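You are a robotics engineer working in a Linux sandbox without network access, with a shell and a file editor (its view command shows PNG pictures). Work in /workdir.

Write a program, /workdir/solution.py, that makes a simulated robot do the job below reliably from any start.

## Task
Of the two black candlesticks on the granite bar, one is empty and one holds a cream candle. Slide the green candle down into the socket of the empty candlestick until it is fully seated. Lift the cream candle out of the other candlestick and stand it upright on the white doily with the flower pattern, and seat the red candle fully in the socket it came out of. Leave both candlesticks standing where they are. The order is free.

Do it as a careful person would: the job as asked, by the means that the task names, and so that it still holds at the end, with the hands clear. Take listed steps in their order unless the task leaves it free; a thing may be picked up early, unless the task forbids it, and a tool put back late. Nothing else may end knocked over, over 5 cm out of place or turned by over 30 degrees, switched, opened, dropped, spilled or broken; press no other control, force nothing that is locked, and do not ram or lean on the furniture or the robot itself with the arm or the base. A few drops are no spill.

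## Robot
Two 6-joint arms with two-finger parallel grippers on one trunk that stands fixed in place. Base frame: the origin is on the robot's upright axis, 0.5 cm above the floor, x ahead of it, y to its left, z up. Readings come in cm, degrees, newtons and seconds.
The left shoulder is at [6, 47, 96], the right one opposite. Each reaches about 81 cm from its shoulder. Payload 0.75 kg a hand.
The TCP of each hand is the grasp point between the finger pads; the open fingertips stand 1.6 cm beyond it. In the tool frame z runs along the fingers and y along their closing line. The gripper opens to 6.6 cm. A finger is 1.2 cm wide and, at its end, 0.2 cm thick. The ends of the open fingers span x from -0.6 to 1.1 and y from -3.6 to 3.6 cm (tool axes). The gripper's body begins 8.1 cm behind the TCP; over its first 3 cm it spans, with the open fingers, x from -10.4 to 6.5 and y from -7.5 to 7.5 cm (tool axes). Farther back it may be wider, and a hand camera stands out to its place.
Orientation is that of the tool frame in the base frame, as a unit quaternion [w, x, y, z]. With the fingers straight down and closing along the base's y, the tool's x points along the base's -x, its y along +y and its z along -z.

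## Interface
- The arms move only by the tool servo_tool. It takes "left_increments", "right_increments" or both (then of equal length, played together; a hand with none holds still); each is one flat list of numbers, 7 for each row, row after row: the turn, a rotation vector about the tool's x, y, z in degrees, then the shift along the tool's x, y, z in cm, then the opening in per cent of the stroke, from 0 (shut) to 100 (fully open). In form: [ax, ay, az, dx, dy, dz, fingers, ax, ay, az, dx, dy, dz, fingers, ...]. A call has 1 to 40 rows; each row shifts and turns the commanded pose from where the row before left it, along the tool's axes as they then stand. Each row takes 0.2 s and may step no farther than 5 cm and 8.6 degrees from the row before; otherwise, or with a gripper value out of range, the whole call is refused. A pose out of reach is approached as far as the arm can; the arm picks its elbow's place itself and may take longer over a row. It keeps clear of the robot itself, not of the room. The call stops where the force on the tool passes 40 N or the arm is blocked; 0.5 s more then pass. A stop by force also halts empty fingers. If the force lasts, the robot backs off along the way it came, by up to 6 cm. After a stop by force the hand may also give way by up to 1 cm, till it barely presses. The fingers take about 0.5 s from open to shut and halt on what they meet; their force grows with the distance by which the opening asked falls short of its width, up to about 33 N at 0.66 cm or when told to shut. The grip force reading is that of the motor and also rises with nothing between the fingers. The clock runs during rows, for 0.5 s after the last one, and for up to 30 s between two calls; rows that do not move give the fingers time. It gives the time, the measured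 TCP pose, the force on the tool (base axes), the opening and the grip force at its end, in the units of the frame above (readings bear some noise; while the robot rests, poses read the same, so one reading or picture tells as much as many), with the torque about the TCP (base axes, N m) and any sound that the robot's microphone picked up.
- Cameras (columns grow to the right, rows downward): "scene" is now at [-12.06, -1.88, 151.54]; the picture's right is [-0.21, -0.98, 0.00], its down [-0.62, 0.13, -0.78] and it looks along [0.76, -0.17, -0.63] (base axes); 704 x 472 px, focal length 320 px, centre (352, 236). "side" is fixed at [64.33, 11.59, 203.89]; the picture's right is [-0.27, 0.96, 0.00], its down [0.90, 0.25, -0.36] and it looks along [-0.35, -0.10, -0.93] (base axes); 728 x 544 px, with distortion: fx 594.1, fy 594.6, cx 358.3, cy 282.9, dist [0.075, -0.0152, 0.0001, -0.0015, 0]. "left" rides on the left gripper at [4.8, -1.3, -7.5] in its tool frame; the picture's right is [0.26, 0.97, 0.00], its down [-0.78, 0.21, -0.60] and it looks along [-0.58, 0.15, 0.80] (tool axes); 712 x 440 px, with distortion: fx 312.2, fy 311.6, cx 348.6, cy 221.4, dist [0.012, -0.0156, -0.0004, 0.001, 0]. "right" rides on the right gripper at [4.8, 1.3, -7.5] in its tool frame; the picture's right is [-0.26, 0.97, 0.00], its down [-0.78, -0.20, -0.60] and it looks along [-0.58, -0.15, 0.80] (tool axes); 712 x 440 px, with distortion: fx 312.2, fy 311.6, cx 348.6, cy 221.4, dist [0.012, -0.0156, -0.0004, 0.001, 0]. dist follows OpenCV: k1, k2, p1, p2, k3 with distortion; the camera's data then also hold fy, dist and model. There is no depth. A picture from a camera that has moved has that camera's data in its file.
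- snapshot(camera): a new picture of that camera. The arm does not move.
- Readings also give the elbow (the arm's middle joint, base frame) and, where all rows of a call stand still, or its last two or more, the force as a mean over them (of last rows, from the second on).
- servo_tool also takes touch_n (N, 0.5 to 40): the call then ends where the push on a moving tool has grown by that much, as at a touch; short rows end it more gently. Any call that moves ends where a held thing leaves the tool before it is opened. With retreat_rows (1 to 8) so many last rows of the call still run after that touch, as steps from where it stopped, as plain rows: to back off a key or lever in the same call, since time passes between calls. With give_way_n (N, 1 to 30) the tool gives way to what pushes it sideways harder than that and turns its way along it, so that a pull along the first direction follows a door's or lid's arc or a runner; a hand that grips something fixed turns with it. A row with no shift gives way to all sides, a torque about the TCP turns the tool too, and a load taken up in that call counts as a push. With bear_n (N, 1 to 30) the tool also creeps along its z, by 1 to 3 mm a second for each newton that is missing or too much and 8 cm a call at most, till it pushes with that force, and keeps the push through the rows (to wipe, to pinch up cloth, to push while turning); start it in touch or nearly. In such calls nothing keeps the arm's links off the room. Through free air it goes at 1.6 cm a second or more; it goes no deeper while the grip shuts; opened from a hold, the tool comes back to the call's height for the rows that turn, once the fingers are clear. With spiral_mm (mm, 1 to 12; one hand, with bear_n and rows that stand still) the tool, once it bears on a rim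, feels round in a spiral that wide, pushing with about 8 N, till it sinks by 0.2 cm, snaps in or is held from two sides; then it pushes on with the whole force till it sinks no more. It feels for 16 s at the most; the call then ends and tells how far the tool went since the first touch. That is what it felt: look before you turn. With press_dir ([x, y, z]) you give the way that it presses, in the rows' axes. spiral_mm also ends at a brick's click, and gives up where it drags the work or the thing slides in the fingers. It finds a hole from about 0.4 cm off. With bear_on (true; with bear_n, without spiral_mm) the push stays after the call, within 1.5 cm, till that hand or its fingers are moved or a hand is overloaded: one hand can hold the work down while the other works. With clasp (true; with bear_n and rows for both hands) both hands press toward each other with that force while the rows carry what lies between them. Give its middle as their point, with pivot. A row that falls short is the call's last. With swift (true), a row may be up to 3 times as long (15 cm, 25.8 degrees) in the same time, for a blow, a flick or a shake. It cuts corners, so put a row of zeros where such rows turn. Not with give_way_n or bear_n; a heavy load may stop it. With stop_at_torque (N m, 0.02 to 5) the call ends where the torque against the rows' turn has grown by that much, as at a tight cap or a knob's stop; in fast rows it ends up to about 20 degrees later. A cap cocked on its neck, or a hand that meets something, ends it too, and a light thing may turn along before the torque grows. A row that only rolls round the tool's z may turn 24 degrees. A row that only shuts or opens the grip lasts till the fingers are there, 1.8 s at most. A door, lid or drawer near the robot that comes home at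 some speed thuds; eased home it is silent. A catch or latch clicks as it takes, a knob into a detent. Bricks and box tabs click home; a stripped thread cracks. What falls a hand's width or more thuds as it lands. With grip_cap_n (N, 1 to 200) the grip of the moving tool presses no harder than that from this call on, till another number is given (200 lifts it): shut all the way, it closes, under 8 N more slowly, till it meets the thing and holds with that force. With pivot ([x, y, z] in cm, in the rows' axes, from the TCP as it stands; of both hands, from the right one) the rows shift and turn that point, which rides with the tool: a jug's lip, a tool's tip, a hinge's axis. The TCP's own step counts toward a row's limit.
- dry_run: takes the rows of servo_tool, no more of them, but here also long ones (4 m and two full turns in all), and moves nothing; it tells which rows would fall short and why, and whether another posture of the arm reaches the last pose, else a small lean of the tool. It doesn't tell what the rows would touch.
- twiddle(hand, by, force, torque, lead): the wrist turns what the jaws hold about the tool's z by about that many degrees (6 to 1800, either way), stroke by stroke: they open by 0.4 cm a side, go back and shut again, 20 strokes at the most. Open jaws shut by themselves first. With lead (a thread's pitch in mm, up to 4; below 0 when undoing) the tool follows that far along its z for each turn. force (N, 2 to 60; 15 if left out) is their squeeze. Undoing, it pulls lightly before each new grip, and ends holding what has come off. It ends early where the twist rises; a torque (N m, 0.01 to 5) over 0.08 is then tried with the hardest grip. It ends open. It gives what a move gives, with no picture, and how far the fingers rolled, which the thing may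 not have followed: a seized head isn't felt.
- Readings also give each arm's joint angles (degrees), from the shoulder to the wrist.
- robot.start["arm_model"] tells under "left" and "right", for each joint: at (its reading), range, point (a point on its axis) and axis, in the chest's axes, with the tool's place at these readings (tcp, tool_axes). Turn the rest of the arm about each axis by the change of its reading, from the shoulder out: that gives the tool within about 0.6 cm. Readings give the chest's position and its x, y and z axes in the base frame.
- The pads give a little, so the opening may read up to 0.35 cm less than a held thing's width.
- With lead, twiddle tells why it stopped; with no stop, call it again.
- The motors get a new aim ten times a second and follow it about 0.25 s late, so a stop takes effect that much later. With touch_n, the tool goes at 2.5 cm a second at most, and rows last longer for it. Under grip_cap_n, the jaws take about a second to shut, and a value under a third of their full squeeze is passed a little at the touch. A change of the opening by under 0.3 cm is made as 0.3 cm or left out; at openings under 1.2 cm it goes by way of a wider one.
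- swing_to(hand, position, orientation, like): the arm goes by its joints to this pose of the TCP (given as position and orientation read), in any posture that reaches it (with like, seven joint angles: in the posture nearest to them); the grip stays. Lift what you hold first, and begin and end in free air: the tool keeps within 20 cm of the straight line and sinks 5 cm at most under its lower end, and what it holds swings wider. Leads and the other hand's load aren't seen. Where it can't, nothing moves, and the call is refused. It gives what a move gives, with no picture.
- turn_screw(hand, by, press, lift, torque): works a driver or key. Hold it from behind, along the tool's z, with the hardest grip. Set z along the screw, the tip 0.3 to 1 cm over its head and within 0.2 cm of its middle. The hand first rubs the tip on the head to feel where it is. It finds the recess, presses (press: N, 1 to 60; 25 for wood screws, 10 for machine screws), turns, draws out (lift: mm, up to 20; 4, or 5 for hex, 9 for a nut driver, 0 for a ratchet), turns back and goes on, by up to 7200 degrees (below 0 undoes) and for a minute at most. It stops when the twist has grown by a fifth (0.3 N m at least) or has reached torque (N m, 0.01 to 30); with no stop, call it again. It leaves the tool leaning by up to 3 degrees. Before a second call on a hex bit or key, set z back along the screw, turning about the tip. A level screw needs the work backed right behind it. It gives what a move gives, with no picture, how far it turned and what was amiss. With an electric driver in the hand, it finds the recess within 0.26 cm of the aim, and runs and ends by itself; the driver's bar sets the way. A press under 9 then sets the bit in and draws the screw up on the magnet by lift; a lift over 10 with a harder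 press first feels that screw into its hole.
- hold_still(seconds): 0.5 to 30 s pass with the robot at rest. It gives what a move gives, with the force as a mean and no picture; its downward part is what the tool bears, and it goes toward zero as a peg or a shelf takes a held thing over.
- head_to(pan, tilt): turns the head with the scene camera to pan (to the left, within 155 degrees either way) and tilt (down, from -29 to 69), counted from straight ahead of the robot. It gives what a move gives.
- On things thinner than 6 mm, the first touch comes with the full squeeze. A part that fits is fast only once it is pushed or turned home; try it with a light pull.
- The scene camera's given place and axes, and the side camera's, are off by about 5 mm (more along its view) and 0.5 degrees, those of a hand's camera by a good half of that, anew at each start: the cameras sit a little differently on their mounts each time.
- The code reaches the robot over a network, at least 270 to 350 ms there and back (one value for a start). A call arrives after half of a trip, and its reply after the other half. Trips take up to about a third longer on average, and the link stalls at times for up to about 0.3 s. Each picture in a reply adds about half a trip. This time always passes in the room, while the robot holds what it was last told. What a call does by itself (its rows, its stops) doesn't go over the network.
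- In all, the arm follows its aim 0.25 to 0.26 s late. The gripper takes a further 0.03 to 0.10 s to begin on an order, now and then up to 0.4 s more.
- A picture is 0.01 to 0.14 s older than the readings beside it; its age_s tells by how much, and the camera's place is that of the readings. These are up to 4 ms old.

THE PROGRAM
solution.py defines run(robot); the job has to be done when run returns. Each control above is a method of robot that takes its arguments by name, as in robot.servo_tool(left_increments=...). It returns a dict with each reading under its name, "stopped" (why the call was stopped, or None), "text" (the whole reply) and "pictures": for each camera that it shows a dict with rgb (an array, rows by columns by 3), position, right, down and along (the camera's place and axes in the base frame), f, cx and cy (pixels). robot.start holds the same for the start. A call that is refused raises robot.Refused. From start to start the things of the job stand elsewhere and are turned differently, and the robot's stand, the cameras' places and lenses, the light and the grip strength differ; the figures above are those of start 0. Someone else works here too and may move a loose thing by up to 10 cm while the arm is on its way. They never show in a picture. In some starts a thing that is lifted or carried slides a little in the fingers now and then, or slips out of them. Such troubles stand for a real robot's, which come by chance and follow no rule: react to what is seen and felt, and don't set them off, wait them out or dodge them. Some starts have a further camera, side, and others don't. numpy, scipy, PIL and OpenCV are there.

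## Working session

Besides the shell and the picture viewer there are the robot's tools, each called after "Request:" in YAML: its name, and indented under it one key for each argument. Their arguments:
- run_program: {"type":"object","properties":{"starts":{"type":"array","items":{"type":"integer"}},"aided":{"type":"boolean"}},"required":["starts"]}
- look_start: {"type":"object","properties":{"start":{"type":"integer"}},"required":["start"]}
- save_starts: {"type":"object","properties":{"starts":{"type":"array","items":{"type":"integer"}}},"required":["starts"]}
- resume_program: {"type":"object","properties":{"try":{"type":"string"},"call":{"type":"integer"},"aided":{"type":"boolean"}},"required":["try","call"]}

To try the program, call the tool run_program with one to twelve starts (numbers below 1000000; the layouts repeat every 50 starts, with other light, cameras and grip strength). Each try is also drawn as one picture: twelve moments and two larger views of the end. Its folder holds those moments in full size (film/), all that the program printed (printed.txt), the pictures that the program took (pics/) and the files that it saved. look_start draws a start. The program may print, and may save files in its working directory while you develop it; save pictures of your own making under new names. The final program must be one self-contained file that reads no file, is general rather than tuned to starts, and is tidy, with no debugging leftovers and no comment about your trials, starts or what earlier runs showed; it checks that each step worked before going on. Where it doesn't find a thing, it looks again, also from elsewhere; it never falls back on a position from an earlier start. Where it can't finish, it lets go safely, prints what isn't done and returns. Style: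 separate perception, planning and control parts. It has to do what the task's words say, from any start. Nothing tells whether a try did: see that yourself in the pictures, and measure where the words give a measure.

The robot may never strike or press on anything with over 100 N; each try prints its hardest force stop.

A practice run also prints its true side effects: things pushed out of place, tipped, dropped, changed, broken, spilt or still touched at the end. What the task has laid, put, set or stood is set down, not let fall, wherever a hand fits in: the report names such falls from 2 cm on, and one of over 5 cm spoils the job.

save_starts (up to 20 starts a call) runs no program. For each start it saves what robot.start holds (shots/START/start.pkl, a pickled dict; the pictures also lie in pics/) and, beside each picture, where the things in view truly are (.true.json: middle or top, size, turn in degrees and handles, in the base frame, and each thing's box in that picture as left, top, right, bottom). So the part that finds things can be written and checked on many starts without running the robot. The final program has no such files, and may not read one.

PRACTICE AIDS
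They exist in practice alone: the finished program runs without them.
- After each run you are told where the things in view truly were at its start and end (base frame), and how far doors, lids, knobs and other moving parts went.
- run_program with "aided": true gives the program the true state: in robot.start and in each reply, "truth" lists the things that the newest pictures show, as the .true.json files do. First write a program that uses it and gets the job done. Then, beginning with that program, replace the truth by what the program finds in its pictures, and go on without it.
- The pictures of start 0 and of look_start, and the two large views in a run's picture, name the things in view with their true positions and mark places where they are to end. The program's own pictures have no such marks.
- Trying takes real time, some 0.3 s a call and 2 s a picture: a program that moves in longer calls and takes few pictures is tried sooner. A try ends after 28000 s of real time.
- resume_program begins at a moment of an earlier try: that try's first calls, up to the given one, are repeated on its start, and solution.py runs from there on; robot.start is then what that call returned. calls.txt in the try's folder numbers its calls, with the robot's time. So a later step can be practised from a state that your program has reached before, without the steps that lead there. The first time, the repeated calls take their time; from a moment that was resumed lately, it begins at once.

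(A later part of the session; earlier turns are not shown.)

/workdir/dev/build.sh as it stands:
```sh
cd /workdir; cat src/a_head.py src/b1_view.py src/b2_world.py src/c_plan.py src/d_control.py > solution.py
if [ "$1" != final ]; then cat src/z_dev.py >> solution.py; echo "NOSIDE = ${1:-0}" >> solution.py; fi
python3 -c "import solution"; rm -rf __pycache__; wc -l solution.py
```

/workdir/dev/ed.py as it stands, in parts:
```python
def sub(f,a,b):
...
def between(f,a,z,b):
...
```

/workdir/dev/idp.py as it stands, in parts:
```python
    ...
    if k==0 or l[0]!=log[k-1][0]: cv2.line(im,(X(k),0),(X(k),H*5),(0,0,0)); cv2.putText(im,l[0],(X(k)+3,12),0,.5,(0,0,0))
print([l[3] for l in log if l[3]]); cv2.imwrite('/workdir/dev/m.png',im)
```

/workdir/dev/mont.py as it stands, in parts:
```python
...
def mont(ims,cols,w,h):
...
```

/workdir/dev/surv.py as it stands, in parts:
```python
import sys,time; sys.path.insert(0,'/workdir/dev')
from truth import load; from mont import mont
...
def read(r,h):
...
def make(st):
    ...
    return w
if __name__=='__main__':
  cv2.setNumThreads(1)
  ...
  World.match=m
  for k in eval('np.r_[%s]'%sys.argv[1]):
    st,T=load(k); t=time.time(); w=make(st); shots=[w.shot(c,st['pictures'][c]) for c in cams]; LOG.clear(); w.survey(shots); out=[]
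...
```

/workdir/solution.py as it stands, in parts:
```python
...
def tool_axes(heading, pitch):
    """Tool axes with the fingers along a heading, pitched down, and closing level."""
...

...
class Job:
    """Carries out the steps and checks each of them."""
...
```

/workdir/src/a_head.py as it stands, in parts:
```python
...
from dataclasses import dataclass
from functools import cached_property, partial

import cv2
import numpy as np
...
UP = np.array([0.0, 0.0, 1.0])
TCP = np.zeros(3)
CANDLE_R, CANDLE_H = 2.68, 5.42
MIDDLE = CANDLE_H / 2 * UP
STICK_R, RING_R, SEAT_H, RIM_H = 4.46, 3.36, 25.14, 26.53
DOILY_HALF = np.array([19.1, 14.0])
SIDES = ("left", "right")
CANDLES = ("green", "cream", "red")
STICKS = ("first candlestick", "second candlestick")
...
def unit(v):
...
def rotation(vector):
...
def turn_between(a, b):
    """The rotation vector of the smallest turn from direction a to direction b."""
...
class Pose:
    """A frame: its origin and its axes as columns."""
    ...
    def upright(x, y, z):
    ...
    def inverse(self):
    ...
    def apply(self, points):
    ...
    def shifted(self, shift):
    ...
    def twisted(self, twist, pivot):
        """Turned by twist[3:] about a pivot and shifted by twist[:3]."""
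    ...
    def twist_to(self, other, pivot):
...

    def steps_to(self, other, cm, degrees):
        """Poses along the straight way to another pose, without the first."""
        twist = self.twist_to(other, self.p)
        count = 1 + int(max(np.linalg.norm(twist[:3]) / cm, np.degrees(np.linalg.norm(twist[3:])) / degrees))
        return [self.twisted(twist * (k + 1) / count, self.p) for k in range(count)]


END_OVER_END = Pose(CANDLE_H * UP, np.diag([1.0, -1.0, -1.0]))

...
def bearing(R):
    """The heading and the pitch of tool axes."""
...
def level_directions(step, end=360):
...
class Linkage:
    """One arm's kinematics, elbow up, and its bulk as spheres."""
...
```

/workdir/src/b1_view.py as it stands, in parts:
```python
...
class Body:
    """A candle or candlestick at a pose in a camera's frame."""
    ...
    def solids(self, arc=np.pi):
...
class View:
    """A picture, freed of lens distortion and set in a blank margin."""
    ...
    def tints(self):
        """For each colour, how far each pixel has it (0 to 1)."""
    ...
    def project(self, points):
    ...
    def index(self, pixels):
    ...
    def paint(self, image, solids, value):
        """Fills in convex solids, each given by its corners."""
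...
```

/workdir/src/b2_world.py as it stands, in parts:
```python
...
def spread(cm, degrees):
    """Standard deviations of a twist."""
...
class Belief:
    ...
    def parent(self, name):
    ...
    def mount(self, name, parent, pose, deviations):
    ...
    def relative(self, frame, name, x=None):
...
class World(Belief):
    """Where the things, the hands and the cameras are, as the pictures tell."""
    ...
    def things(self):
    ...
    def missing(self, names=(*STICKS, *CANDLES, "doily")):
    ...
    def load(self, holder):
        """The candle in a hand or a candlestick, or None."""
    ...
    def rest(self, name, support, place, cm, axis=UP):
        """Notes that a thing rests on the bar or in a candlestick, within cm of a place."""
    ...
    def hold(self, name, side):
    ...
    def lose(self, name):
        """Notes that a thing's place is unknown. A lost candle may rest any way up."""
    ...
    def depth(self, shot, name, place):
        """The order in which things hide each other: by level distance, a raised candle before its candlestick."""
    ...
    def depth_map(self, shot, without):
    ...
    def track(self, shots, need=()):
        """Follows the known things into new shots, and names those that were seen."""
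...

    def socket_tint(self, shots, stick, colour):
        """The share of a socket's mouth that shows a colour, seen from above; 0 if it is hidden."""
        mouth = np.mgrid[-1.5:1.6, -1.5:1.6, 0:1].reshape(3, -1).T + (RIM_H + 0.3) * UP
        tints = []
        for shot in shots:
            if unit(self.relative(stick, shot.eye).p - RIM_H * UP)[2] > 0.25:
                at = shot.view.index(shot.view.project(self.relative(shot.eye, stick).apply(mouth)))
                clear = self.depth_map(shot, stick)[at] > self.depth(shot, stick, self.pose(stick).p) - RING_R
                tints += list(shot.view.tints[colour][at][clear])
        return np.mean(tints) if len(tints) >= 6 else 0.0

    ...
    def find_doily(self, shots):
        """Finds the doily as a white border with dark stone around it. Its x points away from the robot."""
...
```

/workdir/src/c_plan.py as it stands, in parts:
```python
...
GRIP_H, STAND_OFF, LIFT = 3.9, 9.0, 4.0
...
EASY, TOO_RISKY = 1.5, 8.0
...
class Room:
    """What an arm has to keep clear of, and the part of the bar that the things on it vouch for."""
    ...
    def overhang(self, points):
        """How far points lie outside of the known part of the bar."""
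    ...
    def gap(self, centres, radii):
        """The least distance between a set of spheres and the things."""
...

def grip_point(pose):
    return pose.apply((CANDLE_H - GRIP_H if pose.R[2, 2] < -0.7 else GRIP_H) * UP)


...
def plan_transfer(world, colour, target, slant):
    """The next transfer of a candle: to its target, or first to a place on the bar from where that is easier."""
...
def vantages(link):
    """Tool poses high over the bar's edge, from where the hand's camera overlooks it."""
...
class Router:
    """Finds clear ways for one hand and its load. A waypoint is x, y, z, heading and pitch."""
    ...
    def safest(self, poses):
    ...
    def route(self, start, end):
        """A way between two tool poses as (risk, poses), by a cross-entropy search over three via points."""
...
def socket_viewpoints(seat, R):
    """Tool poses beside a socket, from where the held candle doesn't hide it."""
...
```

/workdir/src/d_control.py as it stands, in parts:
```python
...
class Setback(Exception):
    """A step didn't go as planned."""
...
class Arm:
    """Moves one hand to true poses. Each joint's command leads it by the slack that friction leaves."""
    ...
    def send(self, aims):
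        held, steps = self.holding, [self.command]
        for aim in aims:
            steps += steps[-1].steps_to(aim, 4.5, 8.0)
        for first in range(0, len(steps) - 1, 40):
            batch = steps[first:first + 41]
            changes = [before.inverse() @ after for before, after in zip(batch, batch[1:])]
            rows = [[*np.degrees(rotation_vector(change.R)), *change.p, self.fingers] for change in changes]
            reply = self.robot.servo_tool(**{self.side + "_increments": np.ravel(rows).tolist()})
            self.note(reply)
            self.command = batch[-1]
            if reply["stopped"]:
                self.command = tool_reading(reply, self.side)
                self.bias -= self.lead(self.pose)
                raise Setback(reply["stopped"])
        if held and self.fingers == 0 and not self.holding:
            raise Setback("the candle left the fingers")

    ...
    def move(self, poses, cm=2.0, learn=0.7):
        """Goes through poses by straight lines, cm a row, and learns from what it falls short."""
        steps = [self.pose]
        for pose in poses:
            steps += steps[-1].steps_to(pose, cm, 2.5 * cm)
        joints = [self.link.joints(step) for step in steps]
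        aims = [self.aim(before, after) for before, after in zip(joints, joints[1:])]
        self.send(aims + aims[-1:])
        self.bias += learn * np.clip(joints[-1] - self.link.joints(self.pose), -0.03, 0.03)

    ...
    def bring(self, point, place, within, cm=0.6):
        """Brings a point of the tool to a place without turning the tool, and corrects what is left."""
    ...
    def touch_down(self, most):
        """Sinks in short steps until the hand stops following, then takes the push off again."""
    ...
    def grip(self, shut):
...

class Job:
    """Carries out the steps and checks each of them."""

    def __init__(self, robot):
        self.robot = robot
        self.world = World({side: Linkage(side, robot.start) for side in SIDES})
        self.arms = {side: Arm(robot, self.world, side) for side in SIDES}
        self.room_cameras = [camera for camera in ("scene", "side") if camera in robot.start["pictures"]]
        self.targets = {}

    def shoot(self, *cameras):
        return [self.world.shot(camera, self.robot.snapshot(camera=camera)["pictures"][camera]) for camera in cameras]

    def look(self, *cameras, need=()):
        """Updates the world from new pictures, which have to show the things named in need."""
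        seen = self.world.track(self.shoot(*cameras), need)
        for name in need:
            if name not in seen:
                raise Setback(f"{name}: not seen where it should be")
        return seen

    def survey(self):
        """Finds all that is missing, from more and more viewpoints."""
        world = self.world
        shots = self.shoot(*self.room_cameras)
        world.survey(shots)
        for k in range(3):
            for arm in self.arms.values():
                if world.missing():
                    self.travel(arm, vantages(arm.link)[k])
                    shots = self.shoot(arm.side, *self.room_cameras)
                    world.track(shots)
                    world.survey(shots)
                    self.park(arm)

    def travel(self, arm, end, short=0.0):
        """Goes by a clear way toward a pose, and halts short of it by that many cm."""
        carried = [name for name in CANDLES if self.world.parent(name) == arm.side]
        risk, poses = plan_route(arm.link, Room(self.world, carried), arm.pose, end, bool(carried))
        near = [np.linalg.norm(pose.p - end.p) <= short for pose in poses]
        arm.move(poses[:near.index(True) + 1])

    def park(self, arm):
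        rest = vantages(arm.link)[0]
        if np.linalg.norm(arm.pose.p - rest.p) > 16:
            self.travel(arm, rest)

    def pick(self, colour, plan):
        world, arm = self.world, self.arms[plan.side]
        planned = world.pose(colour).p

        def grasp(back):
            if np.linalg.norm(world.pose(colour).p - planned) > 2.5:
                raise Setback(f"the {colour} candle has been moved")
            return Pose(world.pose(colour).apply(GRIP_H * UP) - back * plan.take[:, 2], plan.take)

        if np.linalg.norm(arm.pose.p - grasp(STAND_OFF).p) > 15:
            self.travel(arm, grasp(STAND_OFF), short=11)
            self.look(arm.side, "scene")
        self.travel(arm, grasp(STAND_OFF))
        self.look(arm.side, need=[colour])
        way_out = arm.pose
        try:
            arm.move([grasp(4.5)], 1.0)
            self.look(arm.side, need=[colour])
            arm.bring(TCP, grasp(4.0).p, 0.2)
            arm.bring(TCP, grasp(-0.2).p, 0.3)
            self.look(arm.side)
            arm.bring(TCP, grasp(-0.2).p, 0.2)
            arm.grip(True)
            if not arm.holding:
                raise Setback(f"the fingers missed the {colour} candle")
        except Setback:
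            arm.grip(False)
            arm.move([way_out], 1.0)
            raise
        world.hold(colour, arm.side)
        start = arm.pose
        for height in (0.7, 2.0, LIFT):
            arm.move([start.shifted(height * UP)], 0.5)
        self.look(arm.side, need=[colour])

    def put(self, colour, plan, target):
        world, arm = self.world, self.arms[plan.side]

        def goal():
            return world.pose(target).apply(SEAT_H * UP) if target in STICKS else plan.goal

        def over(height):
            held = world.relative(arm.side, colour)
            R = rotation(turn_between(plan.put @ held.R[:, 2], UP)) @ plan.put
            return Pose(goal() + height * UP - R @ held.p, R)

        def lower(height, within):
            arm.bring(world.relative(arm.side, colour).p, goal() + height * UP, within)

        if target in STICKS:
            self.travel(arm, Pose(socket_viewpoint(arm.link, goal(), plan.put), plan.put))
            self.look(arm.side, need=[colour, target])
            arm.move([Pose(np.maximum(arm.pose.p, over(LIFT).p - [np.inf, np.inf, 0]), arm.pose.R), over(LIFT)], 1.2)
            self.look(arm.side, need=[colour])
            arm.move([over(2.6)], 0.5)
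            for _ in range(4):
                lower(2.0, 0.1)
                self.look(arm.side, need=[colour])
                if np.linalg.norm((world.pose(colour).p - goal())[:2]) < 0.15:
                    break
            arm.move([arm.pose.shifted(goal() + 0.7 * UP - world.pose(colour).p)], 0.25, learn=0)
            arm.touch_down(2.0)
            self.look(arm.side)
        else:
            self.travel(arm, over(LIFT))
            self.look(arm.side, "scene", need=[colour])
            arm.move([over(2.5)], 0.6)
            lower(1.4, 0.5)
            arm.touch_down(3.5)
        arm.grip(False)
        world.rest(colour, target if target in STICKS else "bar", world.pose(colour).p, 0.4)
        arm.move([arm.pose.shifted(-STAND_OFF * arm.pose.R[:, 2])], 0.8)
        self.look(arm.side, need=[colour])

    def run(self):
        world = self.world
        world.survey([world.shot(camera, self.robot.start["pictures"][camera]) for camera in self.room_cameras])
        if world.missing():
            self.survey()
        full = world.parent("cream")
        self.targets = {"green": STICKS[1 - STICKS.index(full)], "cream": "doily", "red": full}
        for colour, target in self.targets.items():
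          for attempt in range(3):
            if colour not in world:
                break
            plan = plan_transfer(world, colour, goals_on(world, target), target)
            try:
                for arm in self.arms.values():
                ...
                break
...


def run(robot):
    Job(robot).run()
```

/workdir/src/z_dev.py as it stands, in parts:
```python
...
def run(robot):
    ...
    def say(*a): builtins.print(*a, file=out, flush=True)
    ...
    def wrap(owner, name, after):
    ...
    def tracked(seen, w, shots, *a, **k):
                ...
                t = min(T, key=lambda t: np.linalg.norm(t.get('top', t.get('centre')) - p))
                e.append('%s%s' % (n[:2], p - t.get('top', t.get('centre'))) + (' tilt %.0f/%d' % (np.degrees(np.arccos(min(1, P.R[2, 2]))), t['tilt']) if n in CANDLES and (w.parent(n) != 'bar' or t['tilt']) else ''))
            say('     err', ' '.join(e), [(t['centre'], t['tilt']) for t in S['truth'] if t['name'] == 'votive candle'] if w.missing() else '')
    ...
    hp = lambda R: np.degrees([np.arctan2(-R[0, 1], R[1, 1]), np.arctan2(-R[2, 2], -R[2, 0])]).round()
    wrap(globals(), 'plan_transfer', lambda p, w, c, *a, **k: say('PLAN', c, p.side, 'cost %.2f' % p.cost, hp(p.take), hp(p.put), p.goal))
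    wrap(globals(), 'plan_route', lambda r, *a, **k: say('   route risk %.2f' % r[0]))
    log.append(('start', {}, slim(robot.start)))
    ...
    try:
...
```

```bash
cd /workdir/dev && python3 - <<'E'
from ed import *
f='d_control.py'
between(f,'class Job:','def run(robot)','''class Job:
    """Carries out the steps and checks each of them."""
    SLANTS = np.radians([46, 46, 46, 46, 36, 54, 40, 50])

    def __init__(self, robot):
        self.robot = robot
        self.world = World({side: Linkage(side, robot.start) for side in SIDES})
        self.arms = {side: Arm(robot, self.world, side) for side in SIDES}
        self.room_cameras = [camera for camera in ("scene", "side") if camera in robot.start["pictures"]]
        self.targets = {}

    def shoot(self, *cameras):
        return [self.world.shot(camera, self.robot.snapshot(camera=camera)["pictures"][camera]) for camera in cameras]

    def look(self, *cameras, need=()):
        """Updates the world from new pictures, which have to show the things named in need."""
        seen = self.world.track(self.shoot(*cameras), need)
        for name in need:
            if name not in seen:
                if self.world.parent(name) not in SIDES:
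                    self.world.lose(name)
                raise Setback(f"{name}: not seen where it should be")
        return seen

    def survey(self, names):
        """Finds those of the named things that are missing, from more and more viewpoints."""
        world = self.world
        if world.missing(names):
            world.survey(self.shoot(*self.room_cameras))
        for k in range(3):
            for arm in self.arms.values():
                if world.missing(names) and not arm.holding:
                    self.make_way(arm.side)
                    self.attempt(self.travel, arm, vantages(arm.link)[k])
                    shots = self.shoot(arm.side, *self.room_cameras)
                    world.track(shots)
                    world.survey(shots)

    def travel(self, arm, end, short=0.0):
        """Goes by a clear way toward a pose, and halts short of it by that many cm."""
        risk, poses = Router(self.world, arm.side).route(arm.pose, end)
        if risk > TOO_RISKY:
            raise Setback(f"no clear way for the {arm.side} hand")
        if short:
            poses = list(takewhile(lambda pose: np.linalg.norm(pose.p - end.p) > short, in_steps(poses, 1.9, 4.9)))
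        arm.move(poses)

    def make_way(self, side=None):
        """Parks the hands, but for one side's."""
        for arm in self.arms.values():
            if arm.side != side and np.linalg.norm(arm.pose.p - vantages(arm.link)[0].p) > 16:
                self.travel(arm, vantages(arm.link)[0])

    def pick(self, colour, plan):
        world, arm = self.world, self.arms[plan.side]

        def grasp(back):
            pose = world.pose(colour)
            turn = turn_between(plan.source.R[:, 2], pose.R[:, 2])
            if np.linalg.norm(pose.p - plan.source.p) > 2.0 or np.linalg.norm(turn) > np.radians(25):
                raise Setback(f"the {colour} candle isn't as planned for")
            R = rotation(turn) @ plan.take
            return Pose(grip_point(pose) - back * R[:, 2], R)

        if np.linalg.norm(arm.pose.p - grasp(STAND_OFF).p) > 21:
            self.travel(arm, grasp(STAND_OFF), short=10)
            self.look(arm.side, "scene")
        self.travel(arm, grasp(STAND_OFF))
        self.look(arm.side, need=[colour])
        arm.move([grasp(4.5)], 1.0)
        self.look(arm.side, need=[colour])
        arm.bring(TCP, grasp(4.0).p, 0.2)
        arm.bring(TCP, grasp(-0.2).p, 0.3)
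        self.look(arm.side)
        arm.bring(TCP, grasp(-0.2).p, 0.2)
        arm.grip(True)
        if not arm.holding:
            raise Setback(f"the fingers missed the {colour} candle")
        world.hold(colour, arm.side)
        start = arm.pose
        for height in (0.7, 2.0, LIFT):
            arm.move([start.shifted(height * UP)], 0.5)
        self.look(arm.side, need=[colour])

    def goal(self, plan):
        if plan.support not in STICKS:
            return plan.goal.p
        seat = self.world.pose(plan.support).apply(SEAT_H * UP)
        if np.linalg.norm(seat - plan.goal.p) > 2.0:
            raise Setback("the candlestick isn't where it was")
        return seat

    def over_goal(self, colour, plan, height):
        """The tool pose that holds the candle, as it now sits in the fingers, straight over its goal."""
        held = self.world.relative(plan.side, colour)
        R = rotation(turn_between(plan.put @ held.R[:, 2], plan.goal.R[:, 2])) @ plan.put
        return Pose(self.goal(plan) + height * UP - R @ held.p, R)

    def lower(self, colour, plan, height, within):
        self.arms[plan.side].bring(self.world.relative(plan.side, colour).p, self.goal(plan) + height * UP, within)

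    def hover(self, colour, plan, within):
        """Carries the candle to just over its goal, and names what the hand's camera sees from there."""
        arm = self.arms[plan.side]
        self.travel(arm, self.over_goal(colour, plan, LIFT))
        self.look(arm.side, "scene", need=[colour])
        arm.move([self.over_goal(colour, plan, 2.6)], 0.5)
        self.lower(colour, plan, 2.0, within)
        return self.look(arm.side, need=[colour])

    def seat(self, colour, plan):
        """Lines the candle up with the socket and slides it down to the bottom."""
        world, arm, stick = self.world, self.arms[plan.side], plan.support
        if stick not in self.hover(colour, plan, 0.1):
            self.travel(arm, Router(world, arm.side).safest(socket_viewpoints(self.goal(plan), plan.put)))
            self.look(arm.side, *self.room_cameras, need=[colour, stick])
            self.hover(colour, plan, 0.1)
        for _ in range(4):
            if np.linalg.norm(world.relative(stick, colour).p[:2]) > 0.15:
                self.lower(colour, plan, 2.0, 0.1)
                self.look(arm.side, need=[colour])
        arm.move([arm.pose.shifted(self.goal(plan) + 0.7 * UP - world.pose(colour).p)], 0.25, learn=0)
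        arm.touch_down(2.0)
        self.look(arm.side)
        if not is_seated(world, colour, stick):
            raise Setback(f"the {colour} candle catches on the socket's rim")

    def put(self, colour, plan):
        world, arm = self.world, self.arms[plan.side]
        if plan.support in STICKS:
            self.seat(colour, plan)
        else:
            self.hover(colour, plan, 0.5)
            arm.touch_down(4.0)
        arm.grip(False)
        world.rest(colour, plan.support, world.pose(colour).apply(MIDDLE), 0.5, plan.goal.R[:, 2])
        arm.move([arm.pose.shifted(-STAND_OFF * arm.pose.R[:, 2])], 0.8)
        self.look(arm.side, need=[colour])

    def transfer(self, colour, target, slant):
        plan = plan_transfer(self.world, colour, target, slant)
        if plan.cost > TOO_RISKY:
            raise Setback(f"no safe way to handle the {colour} candle")
        self.make_way(plan.side)
        if self.world.parent(colour) != plan.side:
            self.pick(colour, plan)
        self.put(colour, plan)

    def attempt(self, step, *arguments):
        """Runs a step and tells whether it worked."""
        try:
            step(*arguments)
            return True
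        except (Setback, self.robot.Refused) as setback:
            print("Setback:", setback)
            return False

    def recover(self):
        """Opens fingers that are shut on nothing, and looks for what they have lost."""
        for arm in self.arms.values():
            colour = self.world.load(arm.side)
            if colour and not arm.holding:
                self.world.lose(colour)
            if not arm.holding and (colour or arm.fingers == 0):
                arm.grip(False)
                self.travel(arm, vantages(arm.link)[0])
                shots = self.shoot(arm.side, *self.room_cameras)
                self.world.track(shots)
                self.world.survey(shots)

    def is_done(self, colour):
        if self.world.missing((colour, self.targets[colour])) or colour in self.world.fallen:
            return False
        if self.targets[colour] == "doily":
            return self.world.parent(colour) == "bar" and stands_on_doily(self.world, colour)
        return self.world.parent(colour) == self.targets[colour] and is_seated(self.world, colour, self.targets[colour])

    def place(self, colour):
        """Brings a candle to its target. If that keeps failing, sets it down on the bar."""
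        world, target = self.world, self.targets[colour]
        needed = (colour, *STICKS, "doily")
        for slant in self.SLANTS:
            self.attempt(self.survey, needed)
            if self.is_done(colour) or world.missing(needed) or world.load(target) not in (None, colour):
                break
            was_held = world.parent(colour) in SIDES
            if not self.attempt(self.transfer, colour, target, slant):
                self.attempt(self.recover)
                if was_held:
                    self.set_aside(colour)
        self.set_aside(colour)

    def set_aside(self, colour):
        for slant in self.SLANTS[:3]:
            if self.world.parent(colour) in SIDES and not self.attempt(self.transfer, colour, "bar", slant):
                self.attempt(self.recover)

    def inspect(self):
        """Takes the hands away and looks over the result."""
        self.make_way()
        shots = self.shoot(*SIDES, *self.room_cameras)
        self.world.find_doily(shots)
        seen = self.world.track(shots)
        for colour in CANDLES:
            if colour in self.world and colour not in seen and self.world.tint_share(shots, colour) < 0.5:
                self.world.lose(colour)

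    def run(self):
        world = self.world
        self.attempt(self.survey, ("cream", "green", "red", *STICKS, "doily"))
        if world.missing(("cream", *STICKS, "doily")):
            print("Nothing is done. Not found:", ", ".join(world.missing()))
            return
        full = world.parent("cream")
        self.targets = {"green": STICKS[1 - STICKS.index(full)], "cream": "doily", "red": full}
        for _ in range(3):
            for colour in CANDLES:
                self.place(colour)
            if self.attempt(self.inspect) and all(map(self.is_done, CANDLES)):
                print("Done: the green and red candles are seated and the cream one stands on the doily.")
                return
        undone = [f"the {colour} candle isn't in its place" for colour in CANDLES if not self.is_done(colour)]
        print("Not done:", "; ".join(undone) or "the hands aren't back at rest")


''')
sub('a_head.py','from functools import cached_property, partial\n','from functools import cached_property, partial\nfrom itertools import takewhile\n')
between('a_head.py','''
    def steps_to(self''','END_OVER_END = ','''

def in_steps(poses, cm, degrees):
    """Poses along the straight ways between the given ones, at most that far apart."""
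    steps = poses[:1]
    for before, after in zip(poses, poses[1:]):
        twist = before.twist_to(after, before.p)
        count = 1 + int(max(np.linalg.norm(twist[:3]) / cm, np.degrees(np.linalg.norm(twist[3:])) / degrees))
        steps += [before.twisted(twist * (k + 1) / count, before.p) for k in range(count)]
    return steps


''')
sub(f,'''        held, steps = self.holding, [self.command]
        for aim in aims:
            steps += steps[-1].steps_to(aim, 4.5, 8.0)
''','''        held, steps = self.holding, in_steps([self.command, *aims], 4.5, 8.0)
''')
sub(f,'''        steps = [self.pose]
        for pose in poses:
            steps += steps[-1].steps_to(pose, cm, 2.5 * cm)
        joints = [self.link.joints(step) for step in steps]
''','''        joints = [self.link.joints(step) for step in in_steps([self.pose, *poses], cm, 2.5 * cm)]
''')
sub('c_plan.py','''def grip_point(pose):''','''def is_seated(world, colour, stick):
    pose = world.relative(stick, colour)
    return pose.p[2] < SEAT_H + 0.5 and pose.R[2, 2] > np.cos(np.radians(8))


def stands_on_doily(world, colour):
    pose = world.relative("doily", colour)
    return pose.R[2, 2] > 0.99 and (abs(pose.p[:2]) < DOILY_HALF - CANDLE_R - 1.5).all()


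def grip_point(pose):''')
sub('b2_world.py','''    def socket_tint(self''','''    def tint_share(self, shots, name):
        """How far the pictures show a candle's colour where it is believed to be; 1 if it is hidden."""
        shares = [1.0]
        for shot in shots:
            body = Body(name, self.relative(shot.eye, name))
            area = shot.view.paint(np.zeros(shot.free.shape, np.uint8), body.solids(), 1) > 0
            area &= self.depth_map(shot, name) > self.depth(shot, name, self.pose(name).p)
            shares += list(shot.view.tints[name][area])
        return np.mean(shares)

    def socket_tint(self''')
# dev wrapper
f='z_dev.py'
sub(f,"wrap(globals(), 'plan_route', lambda r, *a, **k: say('   route risk %.2f' % r[0]))","""wrap(Router, 'route', lambda r, ro, *a, **k: say('   route', 'overhang %.0f' % max(ro.room.overhang(p.p) for p in r[1]) if ro.load is not None else '', 'risk %.2f' % r[0]))
    if INJECT:
        rnd = np.random.default_rng(int(robot.start['pictures']['scene']['rgb'].sum()) + INJECT)
        due = {c: (rnd.uniform(0.05, 0.8), rnd.uniform(5, 35)) for c in rnd.choice(CANDLES, 2, replace=False)}
        plain = Arm.move
        def faulty(a, poses, *x, **k):
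            c = a.world.load(a.side)
            if c in due and len(poses) > 4:
                share, tilt = due.pop(c); way = in_steps([a.pose, *poses], 1.9, 4.9); n = 1 + int(share * len(way))
                plain(a, way[:n] + [way[n].twisted(np.r_[0, 0, 0, np.radians(tilt) * unit(way[n].R @ np.r_[0, 0.5 * rnd.standard_normal(), rnd.standard_normal()])], way[n].p)])
                a.fingers = 100.0; a.send([a.command] * 2); a.grip(True); plain(a, [way[n]])
                raise Setback('INJECTED drop of %s at %s' % (c, way[n].p.round()))
            plain(a, poses, *x, **k)
        Arm.move = faulty""")
sub(f,"hp(p.put), p.goal))","hp(p.put), p.support, p.goal.p, 'axes', p.source.R[:, 2], p.goal.R[:, 2]))")
sub(f,"if n in CANDLES and (w.parent(n) != 'bar' or t['tilt'])","if n in CANDLES and (w.parent(n) != 'bar' or t['tilt'] or P.R[2, 2] < 0.9)")
s=open('build.sh').read().replace('echo "NOSIDE = ${1:-0}"','echo "NOSIDE, INJECT = ${1:-0}, ${2:-0}"'); open('build.sh','w').write(s)
E
cd /workdir && bash dev/build.sh 1 && cat > dev/plantest.py <<'E'
import sys,time; sys.path.insert(0,'/workdir/dev')
from surv import *
exec(open('/workdir/src/c_plan.py').read())
def truth_world(k):
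    st,T=load(k); w=make(st); w.mount('bar',None,Pose.upright(0,0,T['z']),spread(0,0))
    for n,t in((STICKS[0],'E'),(STICKS[1],'F'),('green','green'),('red','red')): w.rest(n,'bar',T[t],.1)
    w.rest('cream',STICKS[1],T['F'],.1); c=T['corners']; yaw=np.arctan2(*(c[1]-c[0])[1::-1])
    w.mount('doily','bar',Pose(c.mean(0)*[1,1,0],rotation(yaw*UP)),spread(0,0)); return w
def go(w,side,end):
    ro=Router(w,side); r,poses=ro.route(w.pose(side),end); link=w.links[side]
    q=np.array([link.joints(p) for p in in_steps([w.pose(side)]+poses,2,5)]); jump=np.degrees(abs(np.diff(q,axis=0)).max())
    w.joints[side]=link.joints(end)
    return '%.1f'%r+('/o%.0f'%max(ro.room.overhang(p.p) for p in poses) if ro.load is not None else '')+(' JUMP%d'%jump if jump>25 else '')
def simulate(w,c,t):
    out=[]
    for _ in range(4):
        p=plan_transfer(w,c,t,np.radians(46)); hp=lambda R:'%d,%d'%tuple(np.degrees(bearing(R)).round())
        out.append('%s %s %.1f (%s>%s)'%(c[0],p.side[0],p.cost,hp(p.take),hp(p.put)))
        if p.cost>TOO_RISKY: out.append('FAIL'); break
        o=SIDES[1-SIDES.index(p.side)]; v=vantages(w.links[o])[0]
        if np.linalg.norm(w.pose(o).p-v.p)>16: out.append(go(w,o,v))
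        g=Pose(grip_point(w.pose(c)),p.take); out.append(go(w,p.side,g.shifted(-STAND_OFF*g.R[:,2])))
        link=w.links[p.side]; w.joints[p.side]=link.joints(g); w.hold(c,p.side); w.joints[p.side]=link.joints(g.shifted(LIFT*UP))
        e=Pose(p.goal.p-p.put@w.relative(p.side,c).p,p.put); out.append(go(w,p.side,e.shifted(LIFT*UP)))
        w.joints[p.side]=link.joints(e); assert w.pose(c).R[:,2]@p.goal.R[:,2]>.99
        w.rest(c,p.support,w.pose(c).apply(MIDDLE),.1,p.goal.R[:,2]); w.joints[p.side]=link.joints(e.shifted(-STAND_OFF*e.R[:,2]))
        if p.support==t or t=='doily' and stands_on_doily(w,c): break
        out.append('RELAY')
    return ' '.join(out)
if __name__=='__main__':
  for k in eval('np.r_[%s]'%sys.argv[1]):
    w=truth_world(k); t=time.time(); jobs=[('green',STICKS[0]),('cream','doily'),('red',STICKS[1])]
    if sys.argv[2]=='plain': print(k,' | '.join(simulate(w,*j) for j in jobs),'%.0fs'%(time.time()-t),flush=True)
    else:
        rnd=np.random.default_rng(k); i=k%3
        for c,tt in jobs[:i]: w.rest(c,tt if tt in STICKS else 'bar',w.pose(tt).p,.1)
        c=jobs[i][0]; a,b=w.pose(c).p,w.pose(jobs[i][1]).p
        while True:
            p=a+rnd.random()*(b-a)+5*rnd.standard_normal(3); p[2]=w.pose('bar').p[2]; d=w.pose('doily').inverse().apply(p)
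            if Room(w,'left',(c,)).gap((p+MIDDLE)[None],CANDLE_R)>0.3 and np.hypot(min(d[0]+25,0),d[1]-4)<22: break
        w.rest(c,'bar',p,.1,level_directions(1)[rnd.integers(360)] if k%10 else -UP)
        print(k,'gap %.1f'%Room(w,'left',(c,)).gap((p+MIDDLE)[None],CANDLE_R),simulate(w,*jobs[i]),'%.0fs'%(time.time()-t),flush=True)
E
bash dev/two.sh dev/plantest.py plain
```

```text
1407 solution.py
0 g l 0.1 (-24,38>-36,38) 0.1 0.5/o12 | c r 0.5 (48,30>60,30) 0.0 0.1 0.1/o0 | r r 0.0 (48,50>48,50) 0.1 0.1/o-0 5s
1 g l 0.9 (-42,42>-36,42) 1.1 0.9/o10 | c r 0.5 (42,46>24,46) 0.0 0.1 0.2/o0 | r r 0.1 (60,46>42,46) 0.1 0.1/o0 5s
2 g l 0.1 (-18,38>-30,38) 0.1 0.8/o7 | c r 0.5 (48,30>54,30) 0.0 0.1 0.1/o0 | r r 0.0 (60,46>48,46) 0.1 0.2/o0 5s
3 g l 1.5 (-66,30>-36,30) 0.3 1.0/o16 | c r 0.2 (54,46>30,46) 0.0 0.1 0.2/o0 | r r 0.0 (54,50>54,50) 0.1 0.6/o0 5s
4 g l 0.3 (-78,34>-42,34) 0.1 0.6/o13 | c r 0.1 (54,54>36,54) 0.0 0.1 0.2/o0 | r r 0.0 (54,46>54,46) 0.1 0.1/o0 5s
5 g l 0.8 (-90,26>-42,26) 0.1 1.4/o13 | c r 0.1 (54,50>48,50) 0.0 0.2 0.0/o0 | r r 0.0 (12,46>54,46) 0.1 0.1/o0 6s
6 g l 0.2 (-66,30>-36,30) 0.1 0.6/o10 | c r 0.3 (60,34>48,34) 0.0 0.1 0.0/o0 | r r 0.0 (12,42>60,42) 0.1 0.7/o0 5s
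7 g l 0.0 (-36,42>-30,42) 0.1 0.6/o12 | c r 0.2 (54,42>42,42) 0.0 0.1 0.1/o0 | r r 0.0 (60,46>54,46) 0.1 0.5/o0 5s
8 g l 0.0 (-78,46>-42,46) 0.1 0.3/o15 | c r 0.2 (54,42>36,42) 0.0 0.1 0.1/o0 | r r 0.0 (60,46>54,46) 0.1 0.5/o-0 5s
9 g l 0.1 (-60,42>-42,42) 0.1 0.3/o22 | c r 0.2 (60,42>66,42) 0.0 0.1 0.4/o1 | r r 0.0 (66,42>60,42) 0.1 0.7/o-0 5s
10 g l 0.0 (-36,46>-36,46) 0.1 0.1/o9 | c r 0.2 (54,50>30,50) 0.0 0.1 0.0/o0 | r r 0.0 (54,50>54,50) 0.1 0.1/o0 5s
11 g l 0.1 (-30,38>-42,38) 0.1 0.5/o11 | c r 0.4 (54,34>54,34) 0.0 0.1 0.1/o0 | r r 0.0 (42,50>54,50) 0.1 0.1/o0 4s
12 g l 0.7 (-18,46>-42,46) 0.1 0.7/o12 | c r 0.2 (54,42>36,42) 0.0 0.1 0.1/o0 | r r 0.0 (48,50>54,50) 0.1 0.2/o0 5s
13 g l 0.0 (-36,46>-48,46) 0.1 0.2/o14 | c r 0.1 (48,54>42,54) 0.0 0.1 0.1/o0 | r r 0.0 (54,46>48,46) 0.1 0.1/o-0 5s
14 g l 0.1 (-24,38>-36,38) 0.1 0.6/o11 | c r 0.6 (48,30>54,30) 0.0 0.1 0.1/o0 | r r 0.0 (48,50>48,50) 0.1 0.2/o0 5s
15 g r 2.4 (-12,26>48,26) 0.3 2.2/o14 | c r 0.1 (54,54>48,54) 0.2 0.3/o0 | r r 0.0 (6,46>54,46) 0.1 0.1/o-0 7s
16 g l 1.3 (-96,42>-36,42) 0.8 0.8/o12 | c r 0.2 (66,50>24,50) 0.0 0.1 0.4/o1 | r r 0.0 (54,50>66,50) 0.1 0.7/o0 5s
17 g r 30.9 (-6,30>54,30) FAIL | c r 0.2 (48,50>42,50) 0.1 0.4/o-1 | r r 0.0 (48,50>48,50) 0.1 0.7/o-1 4s
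18 g l 0.2 (-12,30>-30,30) 0.1 0.7/o9 | c r 0.2 (54,46>24,46) 0.0 0.1 0.0/o0 | r r 0.0 (54,46>54,46) 0.1 0.1/o0 5s
19 g l 0.9 (-78,26>-30,26) 0.1 1.7/o11 | c r 0.4 (42,34>48,34) 0.0 0.1 0.1/o0 | r r 0.0 (48,46>42,46) 0.1 0.7/o0 4s
20 g l 0.4 (-72,34>-30,34) 0.1 0.6/o11 | c r 0.3 (54,38>42,38) 0.0 0.1 0.4/o0 | r r 0.1 (6,38>54,38) 0.1 0.6/o0 5s
21 g l 0.1 (-30,38>-36,38) 0.1 0.8/o11 | c r 0.5 (48,34>54,34) 0.0 0.1 0.1/o0 | r r 0.0 (54,46>48,46) 0.1 0.3/o0 5s
22 g l 0.1 (-36,38>-42,38) 0.1 0.8/o10 | c r 0.2 (36,46>30,46) 0.0 0.1 0.0/o0 | r r 0.1 (54,46>36,46) 0.1 0.1/o0 5s
23 g l 0.2 (-30,42>-36,42) 0.1 0.6/o12 | c r 0.2 (48,46>24,46) 0.0 0.1 0.4/o0 | r r 0.0 (54,46>48,46) 0.1 0.6/o0 5s
24 g l 0.0 (-36,46>-30,46) 0.1 0.1/o14 | c r 0.8 (60,26>60,26) 0.1 0.7/o0 | r l 0.4 (-6,34>-36,34) 0.0 0.4 0.4/o5 5s
25 g l 0.0 (-84,46>-30,46) 0.1 0.1/o13 | c r 0.4 (54,34>60,34) 0.0 0.1 0.4/o0 | r r 0.1 (60,34>54,34) 0.1 0.6/o0 5s
26 g l 0.0 (-36,46>-42,46) 0.1 0.1/o12 | c r 0.2 (54,46>24,46) 0.0 0.1 0.4/o1 | r r 0.0 (60,46>54,46) 0.1 0.6/o0 5s
27 g l 1.2 (-84,26>-42,26) 0.1 2.1/o16 | c r 0.2 (48,42>42,42) 0.0 0.2 0.3/o0 | r r 0.0 (6,42>48,42) 0.1 0.6/o0 5s
28 g l 0.5 (-84,46>-30,46) 0.5 0.6/o7 | c r 0.4 (60,34>60,34) 0.0 0.1 0.0/o0 | r r 0.0 (12,46>60,46) 0.1 0.8/o0 5s
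29 g l 7.9 (-66,50>-42,50) 0.7 1.9/o14 | c r 0.1 (54,50>48,50) 0.0 0.1 0.1/o0 | r r 0.0 (54,50>54,50) 0.1 0.1/o-0 5s
30 g l 0.0 (-84,46>-36,46) 0.1 0.1/o15 | c r 0.1 (54,50>42,50) 0.0 0.1 0.5/o1 | r r 0.0 (60,50>54,50) 0.1 0.7/o0 5s
31 g l 0.0 (-30,46>-42,46) 0.1 0.1/o11 | c r 0.2 (54,42>42,42) 0.0 0.1 0.1/o0 | r r 0.0 (54,50>54,50) 0.1 0.1/o0 5s
32 g l 0.1 (-78,34>-30,34) 0.1 0.6/o3 | c r 0.2 (60,46>30,46) 0.0 0.1 0.0/o0 | r r 0.0 (54,50>60,50) 0.1 0.1/o-0 5s
33 g l 0.1 (-36,38>-36,38) 0.1 0.5/o14 | c r 0.2 (48,46>30,46) 0.0 0.1 0.1/o-0 | r r 0.0 (54,46>48,46) 0.1 0.1/o0 5s
34 g l 0.3 (-78,30>-42,30) 0.1 1.1/o16 | c r 0.4 (42,34>48,34) 0.0 0.1 0.1/o0 | r r 0.0 (48,46>42,46) 0.1 0.7/o1 5s
35 g l 0.1 (-36,34>-30,34) 0.1 0.8/o13 | c r 0.4 (48,38>54,38) 0.0 0.1 0.1/o0 | r r 0.0 (54,42>48,42) 0.1 0.3/o0 4s
36 g l 0.1 (-66,38>-30,38) 0.1 0.7/o9 | c r 0.3 (54,38>42,38) 0.0 0.1 0.1/o0 | r r 0.0 (60,42>54,42) 0.1 0.3/o-0 4s
37 g l 0.3 (-24,34>-24,34) 0.1 0.4/o8 | c r 0.2 (48,42>36,42) 0.0 0.1 0.4/o1 | r r 0.0 (60,42>48,42) 0.1 0.6/o-0 5s
38 g l 0.0 (-24,46>-36,46) 0.1 0.1/o9 | c r 0.3 (60,38>42,38) 0.0 0.1 0.1/o0 | r r 0.0 (54,50>60,50) 0.1 0.5/o0 5s
39 g l 0.0 (-24,42>-36,42) 0.1 0.5/o9 | c r 0.1 (54,50>42,50) 0.0 0.1 0.4/o0 | r r 0.0 (60,46>54,46) 0.1 0.2/o0 5s
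```

```bash
cd /workdir && cat > dev/top.py <<'E'
import sys; sys.path.insert(0,'/workdir/dev')
from plantest import *
ims=[]
for k in eval('np.r_[%s]'%sys.argv[1]):
    w=truth_world(k); st,T=load(k); v=View(st['pictures']['side' if 'side' in st['pictures'] else 'scene']); S=5
    g=np.stack([*np.meshgrid(90-np.arange(90*S)/S,50-np.arange(100*S)/S,indexing='ij'),np.full((90*S,100*S),T['z'])],-1)
    im=np.uint8((v.tone[v.index(v.project(v.stated.inverse().apply(g)))]*15.9).clip(0,255))[:,:,::-1].copy()
    px=lambda p:(int((50-p[1])*S),int((90-p[0])*S))
    cv2.circle(im,px(w.pose('doily').apply(np.array([-25,4,0]))),int(24.5*S),(255,255,0),1)
    for n,c in zip(w.things(),[(255,0,0),(255,0,255),(0,255,0),(255,255,255),(0,0,255)]): cv2.circle(im,px(w.pose(n).p),int(S*(STICK_R if n in STICKS else CANDLE_R)),c,2)
    o=Router.route
    def r(self,a,b):
        x=o(self,a,b)
        if self.load is not None: cv2.polylines(im,[np.array([px(p.p) for p in x[1]])],False,(0,255,255),2)
        return x
    Router.route=r
    for j in [('green',STICKS[0]),('cream','doily'),('red',STICKS[1])]: simulate(w,*j)
    Router.route=o
    cv2.putText(im,str(k),(10,30),0,1,(0,0,255),2); ims.append(im)
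cv2.imwrite('/workdir/dev/m.png',mont(ims,4,375,338))
E
python3 dev/top.py 17,29,15,3,9,0,27,16
```

```text
(no output)
```

View /workdir/dev/m.png

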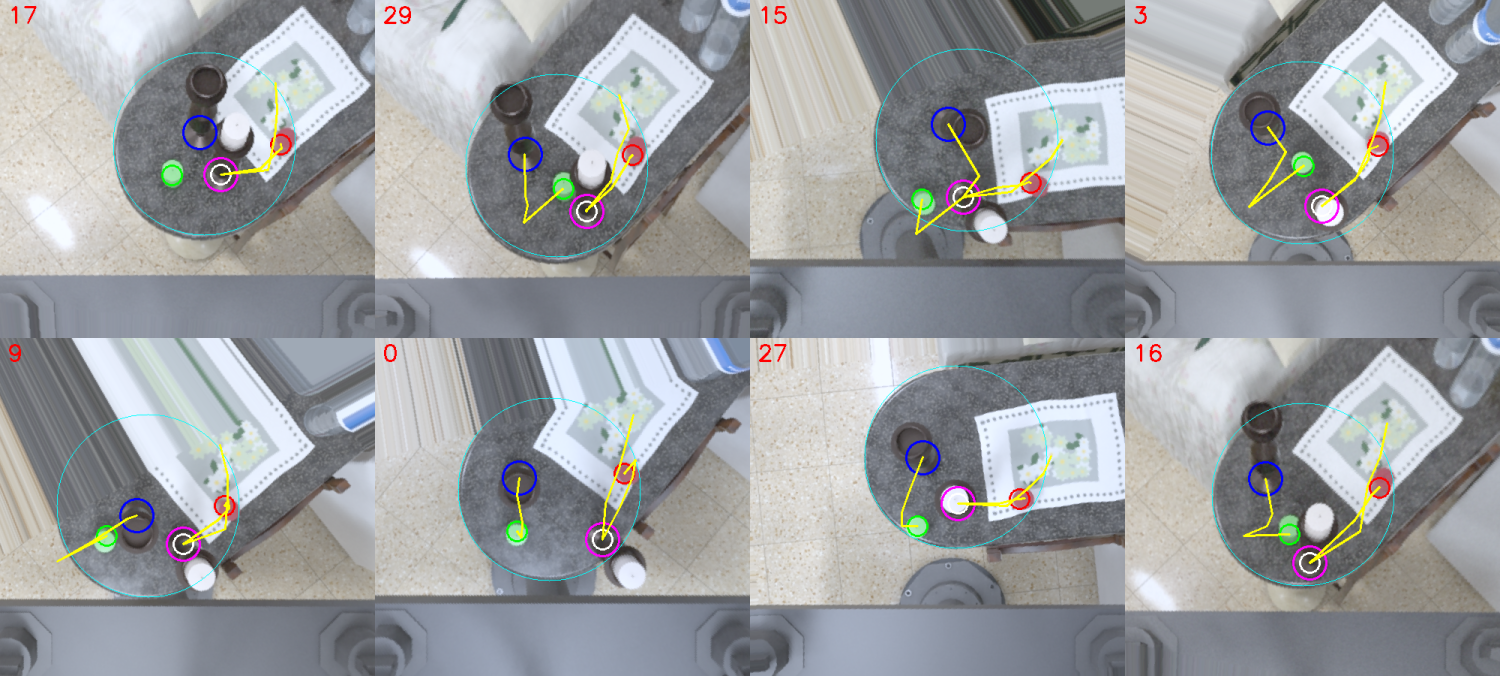

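```bash
cd /workdir && bash dev/build.sh final && cat >> solution.py <<'E'

def run(robot):
    job = Job(robot); w = job.world; L, R = job.arms['left'], job.arms['right']
    def P(x, y, z, h, p): return Pose(np.array([x, y, z], float), tool_axes(*np.radians([h, p])))
    job.survey(w.missing()); job.look('left', 'right', 'scene', 'side')
    for arm in (L, R):
        for k in (0, 1):
            job.travel(arm, vantages(arm.link)[k]); job.look(arm.side)
    R.move([P(32, -9, 131, 75, 37)])
    for n, h in enumerate((-90, 0)):
        L.move([P(32, 10, 126, h, 90)])
        sh = job.shoot('right')[0]; v = sh.view
        # picture rectified onto the left tool's plane
        S = 20; a, b = np.meshgrid(np.arange(-14 * S, 14 * S) / S, np.arange(-18 * S, 5 * S) / S)
        pts = np.stack([0 * a, a, b] if n == 0 else [a, 0 * a, b], -1)
        px = v.project(w.relative(sh.eye, 'left').apply(pts))
        im = np.uint8((cv2.remap(v.tone, np.float32(px), None, cv2.INTER_LINEAR) * 18).clip(0, 255))[:, :, ::-1].copy()
        for c, r in zip(L.link.hand_centres, L.link.radii):
            cv2.circle(im, (int((c[1 - n] + 14) * S), int((c[2] + 18) * S)), int(r * S), (0, 255, 255), 1)
        im[::S, ::S] = (0, 0, 255); im[1::S, ::S] = (0, 0, 255)
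        cv2.imwrite('g%d.png' % n, im)
E
```

```text
1317 solution.py
```

Request:
run_program:
  starts: [0]
  aided: true

```text
start 0: the program ran to its end; ended at 40 s after 19 calls; force stops 0; side effects: none; picture: runs/011_start0/film.png
truly, at the start (base frame, cm): votive candle middle [38.5, 12.2, 89.2], turned -164.0 degrees; candlestick socket top [52.7, 11.6, 111.6], turned 58.0 degrees; votive candle middle [36.3, -10.7, 114.4], turned 125.0 degrees; lace doily middle [68.4, -14.0, 86.5], its own corners [[43.9, -14.4, 86.5], [75.2, -36.2, 86.6], [91.9, -13.9, 86.5], [60.6, 7.9, 86.5]], 100% lying open; votive candle middle [54.0, -16.5, 89.3], turned -39.0 degrees; candlestick socket top [36.3, -10.7, 111.6], turned 125.0 degrees; round magnet middle [60.7, -69.7, 121.7], turned -129.0 degrees; souvenir magnet middle [65.2, -64.4, 117.3], turned -129.0 degrees; candlestick middle [36.3, -10.7, 99.8], turned 125.0 degrees; village magnet middle [65.8, -63.6, 126.8], turned -129.0 degrees; round magnet middle [60.6, -69.7, 132.4], turned -129.0 degrees; flower magnet middle [55.8, -76.1, 131.3], turned -129.0 degrees; village magnet middle [70.9, -57.4, 122.0], turned -129.0 degrees; round magnet middle [47.8, -85.7, 117.8], turned -129.0 degrees; village magnet middle [65.2, -64.4, 133.9], turned -129.0 degrees; round magnet middle [47.2, -86.4, 123.8], turned -129.0 degrees
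truly, at the end (base frame, cm): votive candle middle [38.5, 12.2, 89.2], turned -164.0 degrees; candlestick socket top [52.7, 11.6, 111.6], turned 58.0 degrees; votive candle middle [36.3, -10.7, 114.4], turned 125.0 degrees; lace doily middle [68.4, -14.0, 86.5], its own corners [[43.9, -14.4, 86.5], [75.2, -36.2, 86.6], [91.9, -13.9, 86.5], [60.6, 7.9, 86.5]], 100% lying open; votive candle middle [54.0, -16.5, 89.3], turned -39.0 degrees; candlestick socket top [36.3, -10.7, 111.6], turned 125.0 degrees; candlestick middle [36.3, -10.7, 99.8], turned 125.0 degrees; candlestick middle [52.7, 11.6, 99.8], turned 58.0 degrees
```

```bash
cd /workdir && bash dev/build.sh 1 && python3 -c "
import cv2,numpy as np
cv2.imwrite('dev/m.png',cv2.resize(np.hstack([cv2.imread('runs/011_start0/g%d.png'%n) for n in (0,1)]),None,fx=1.3,fy=1.3))"
```

```text
1407 solution.py
```

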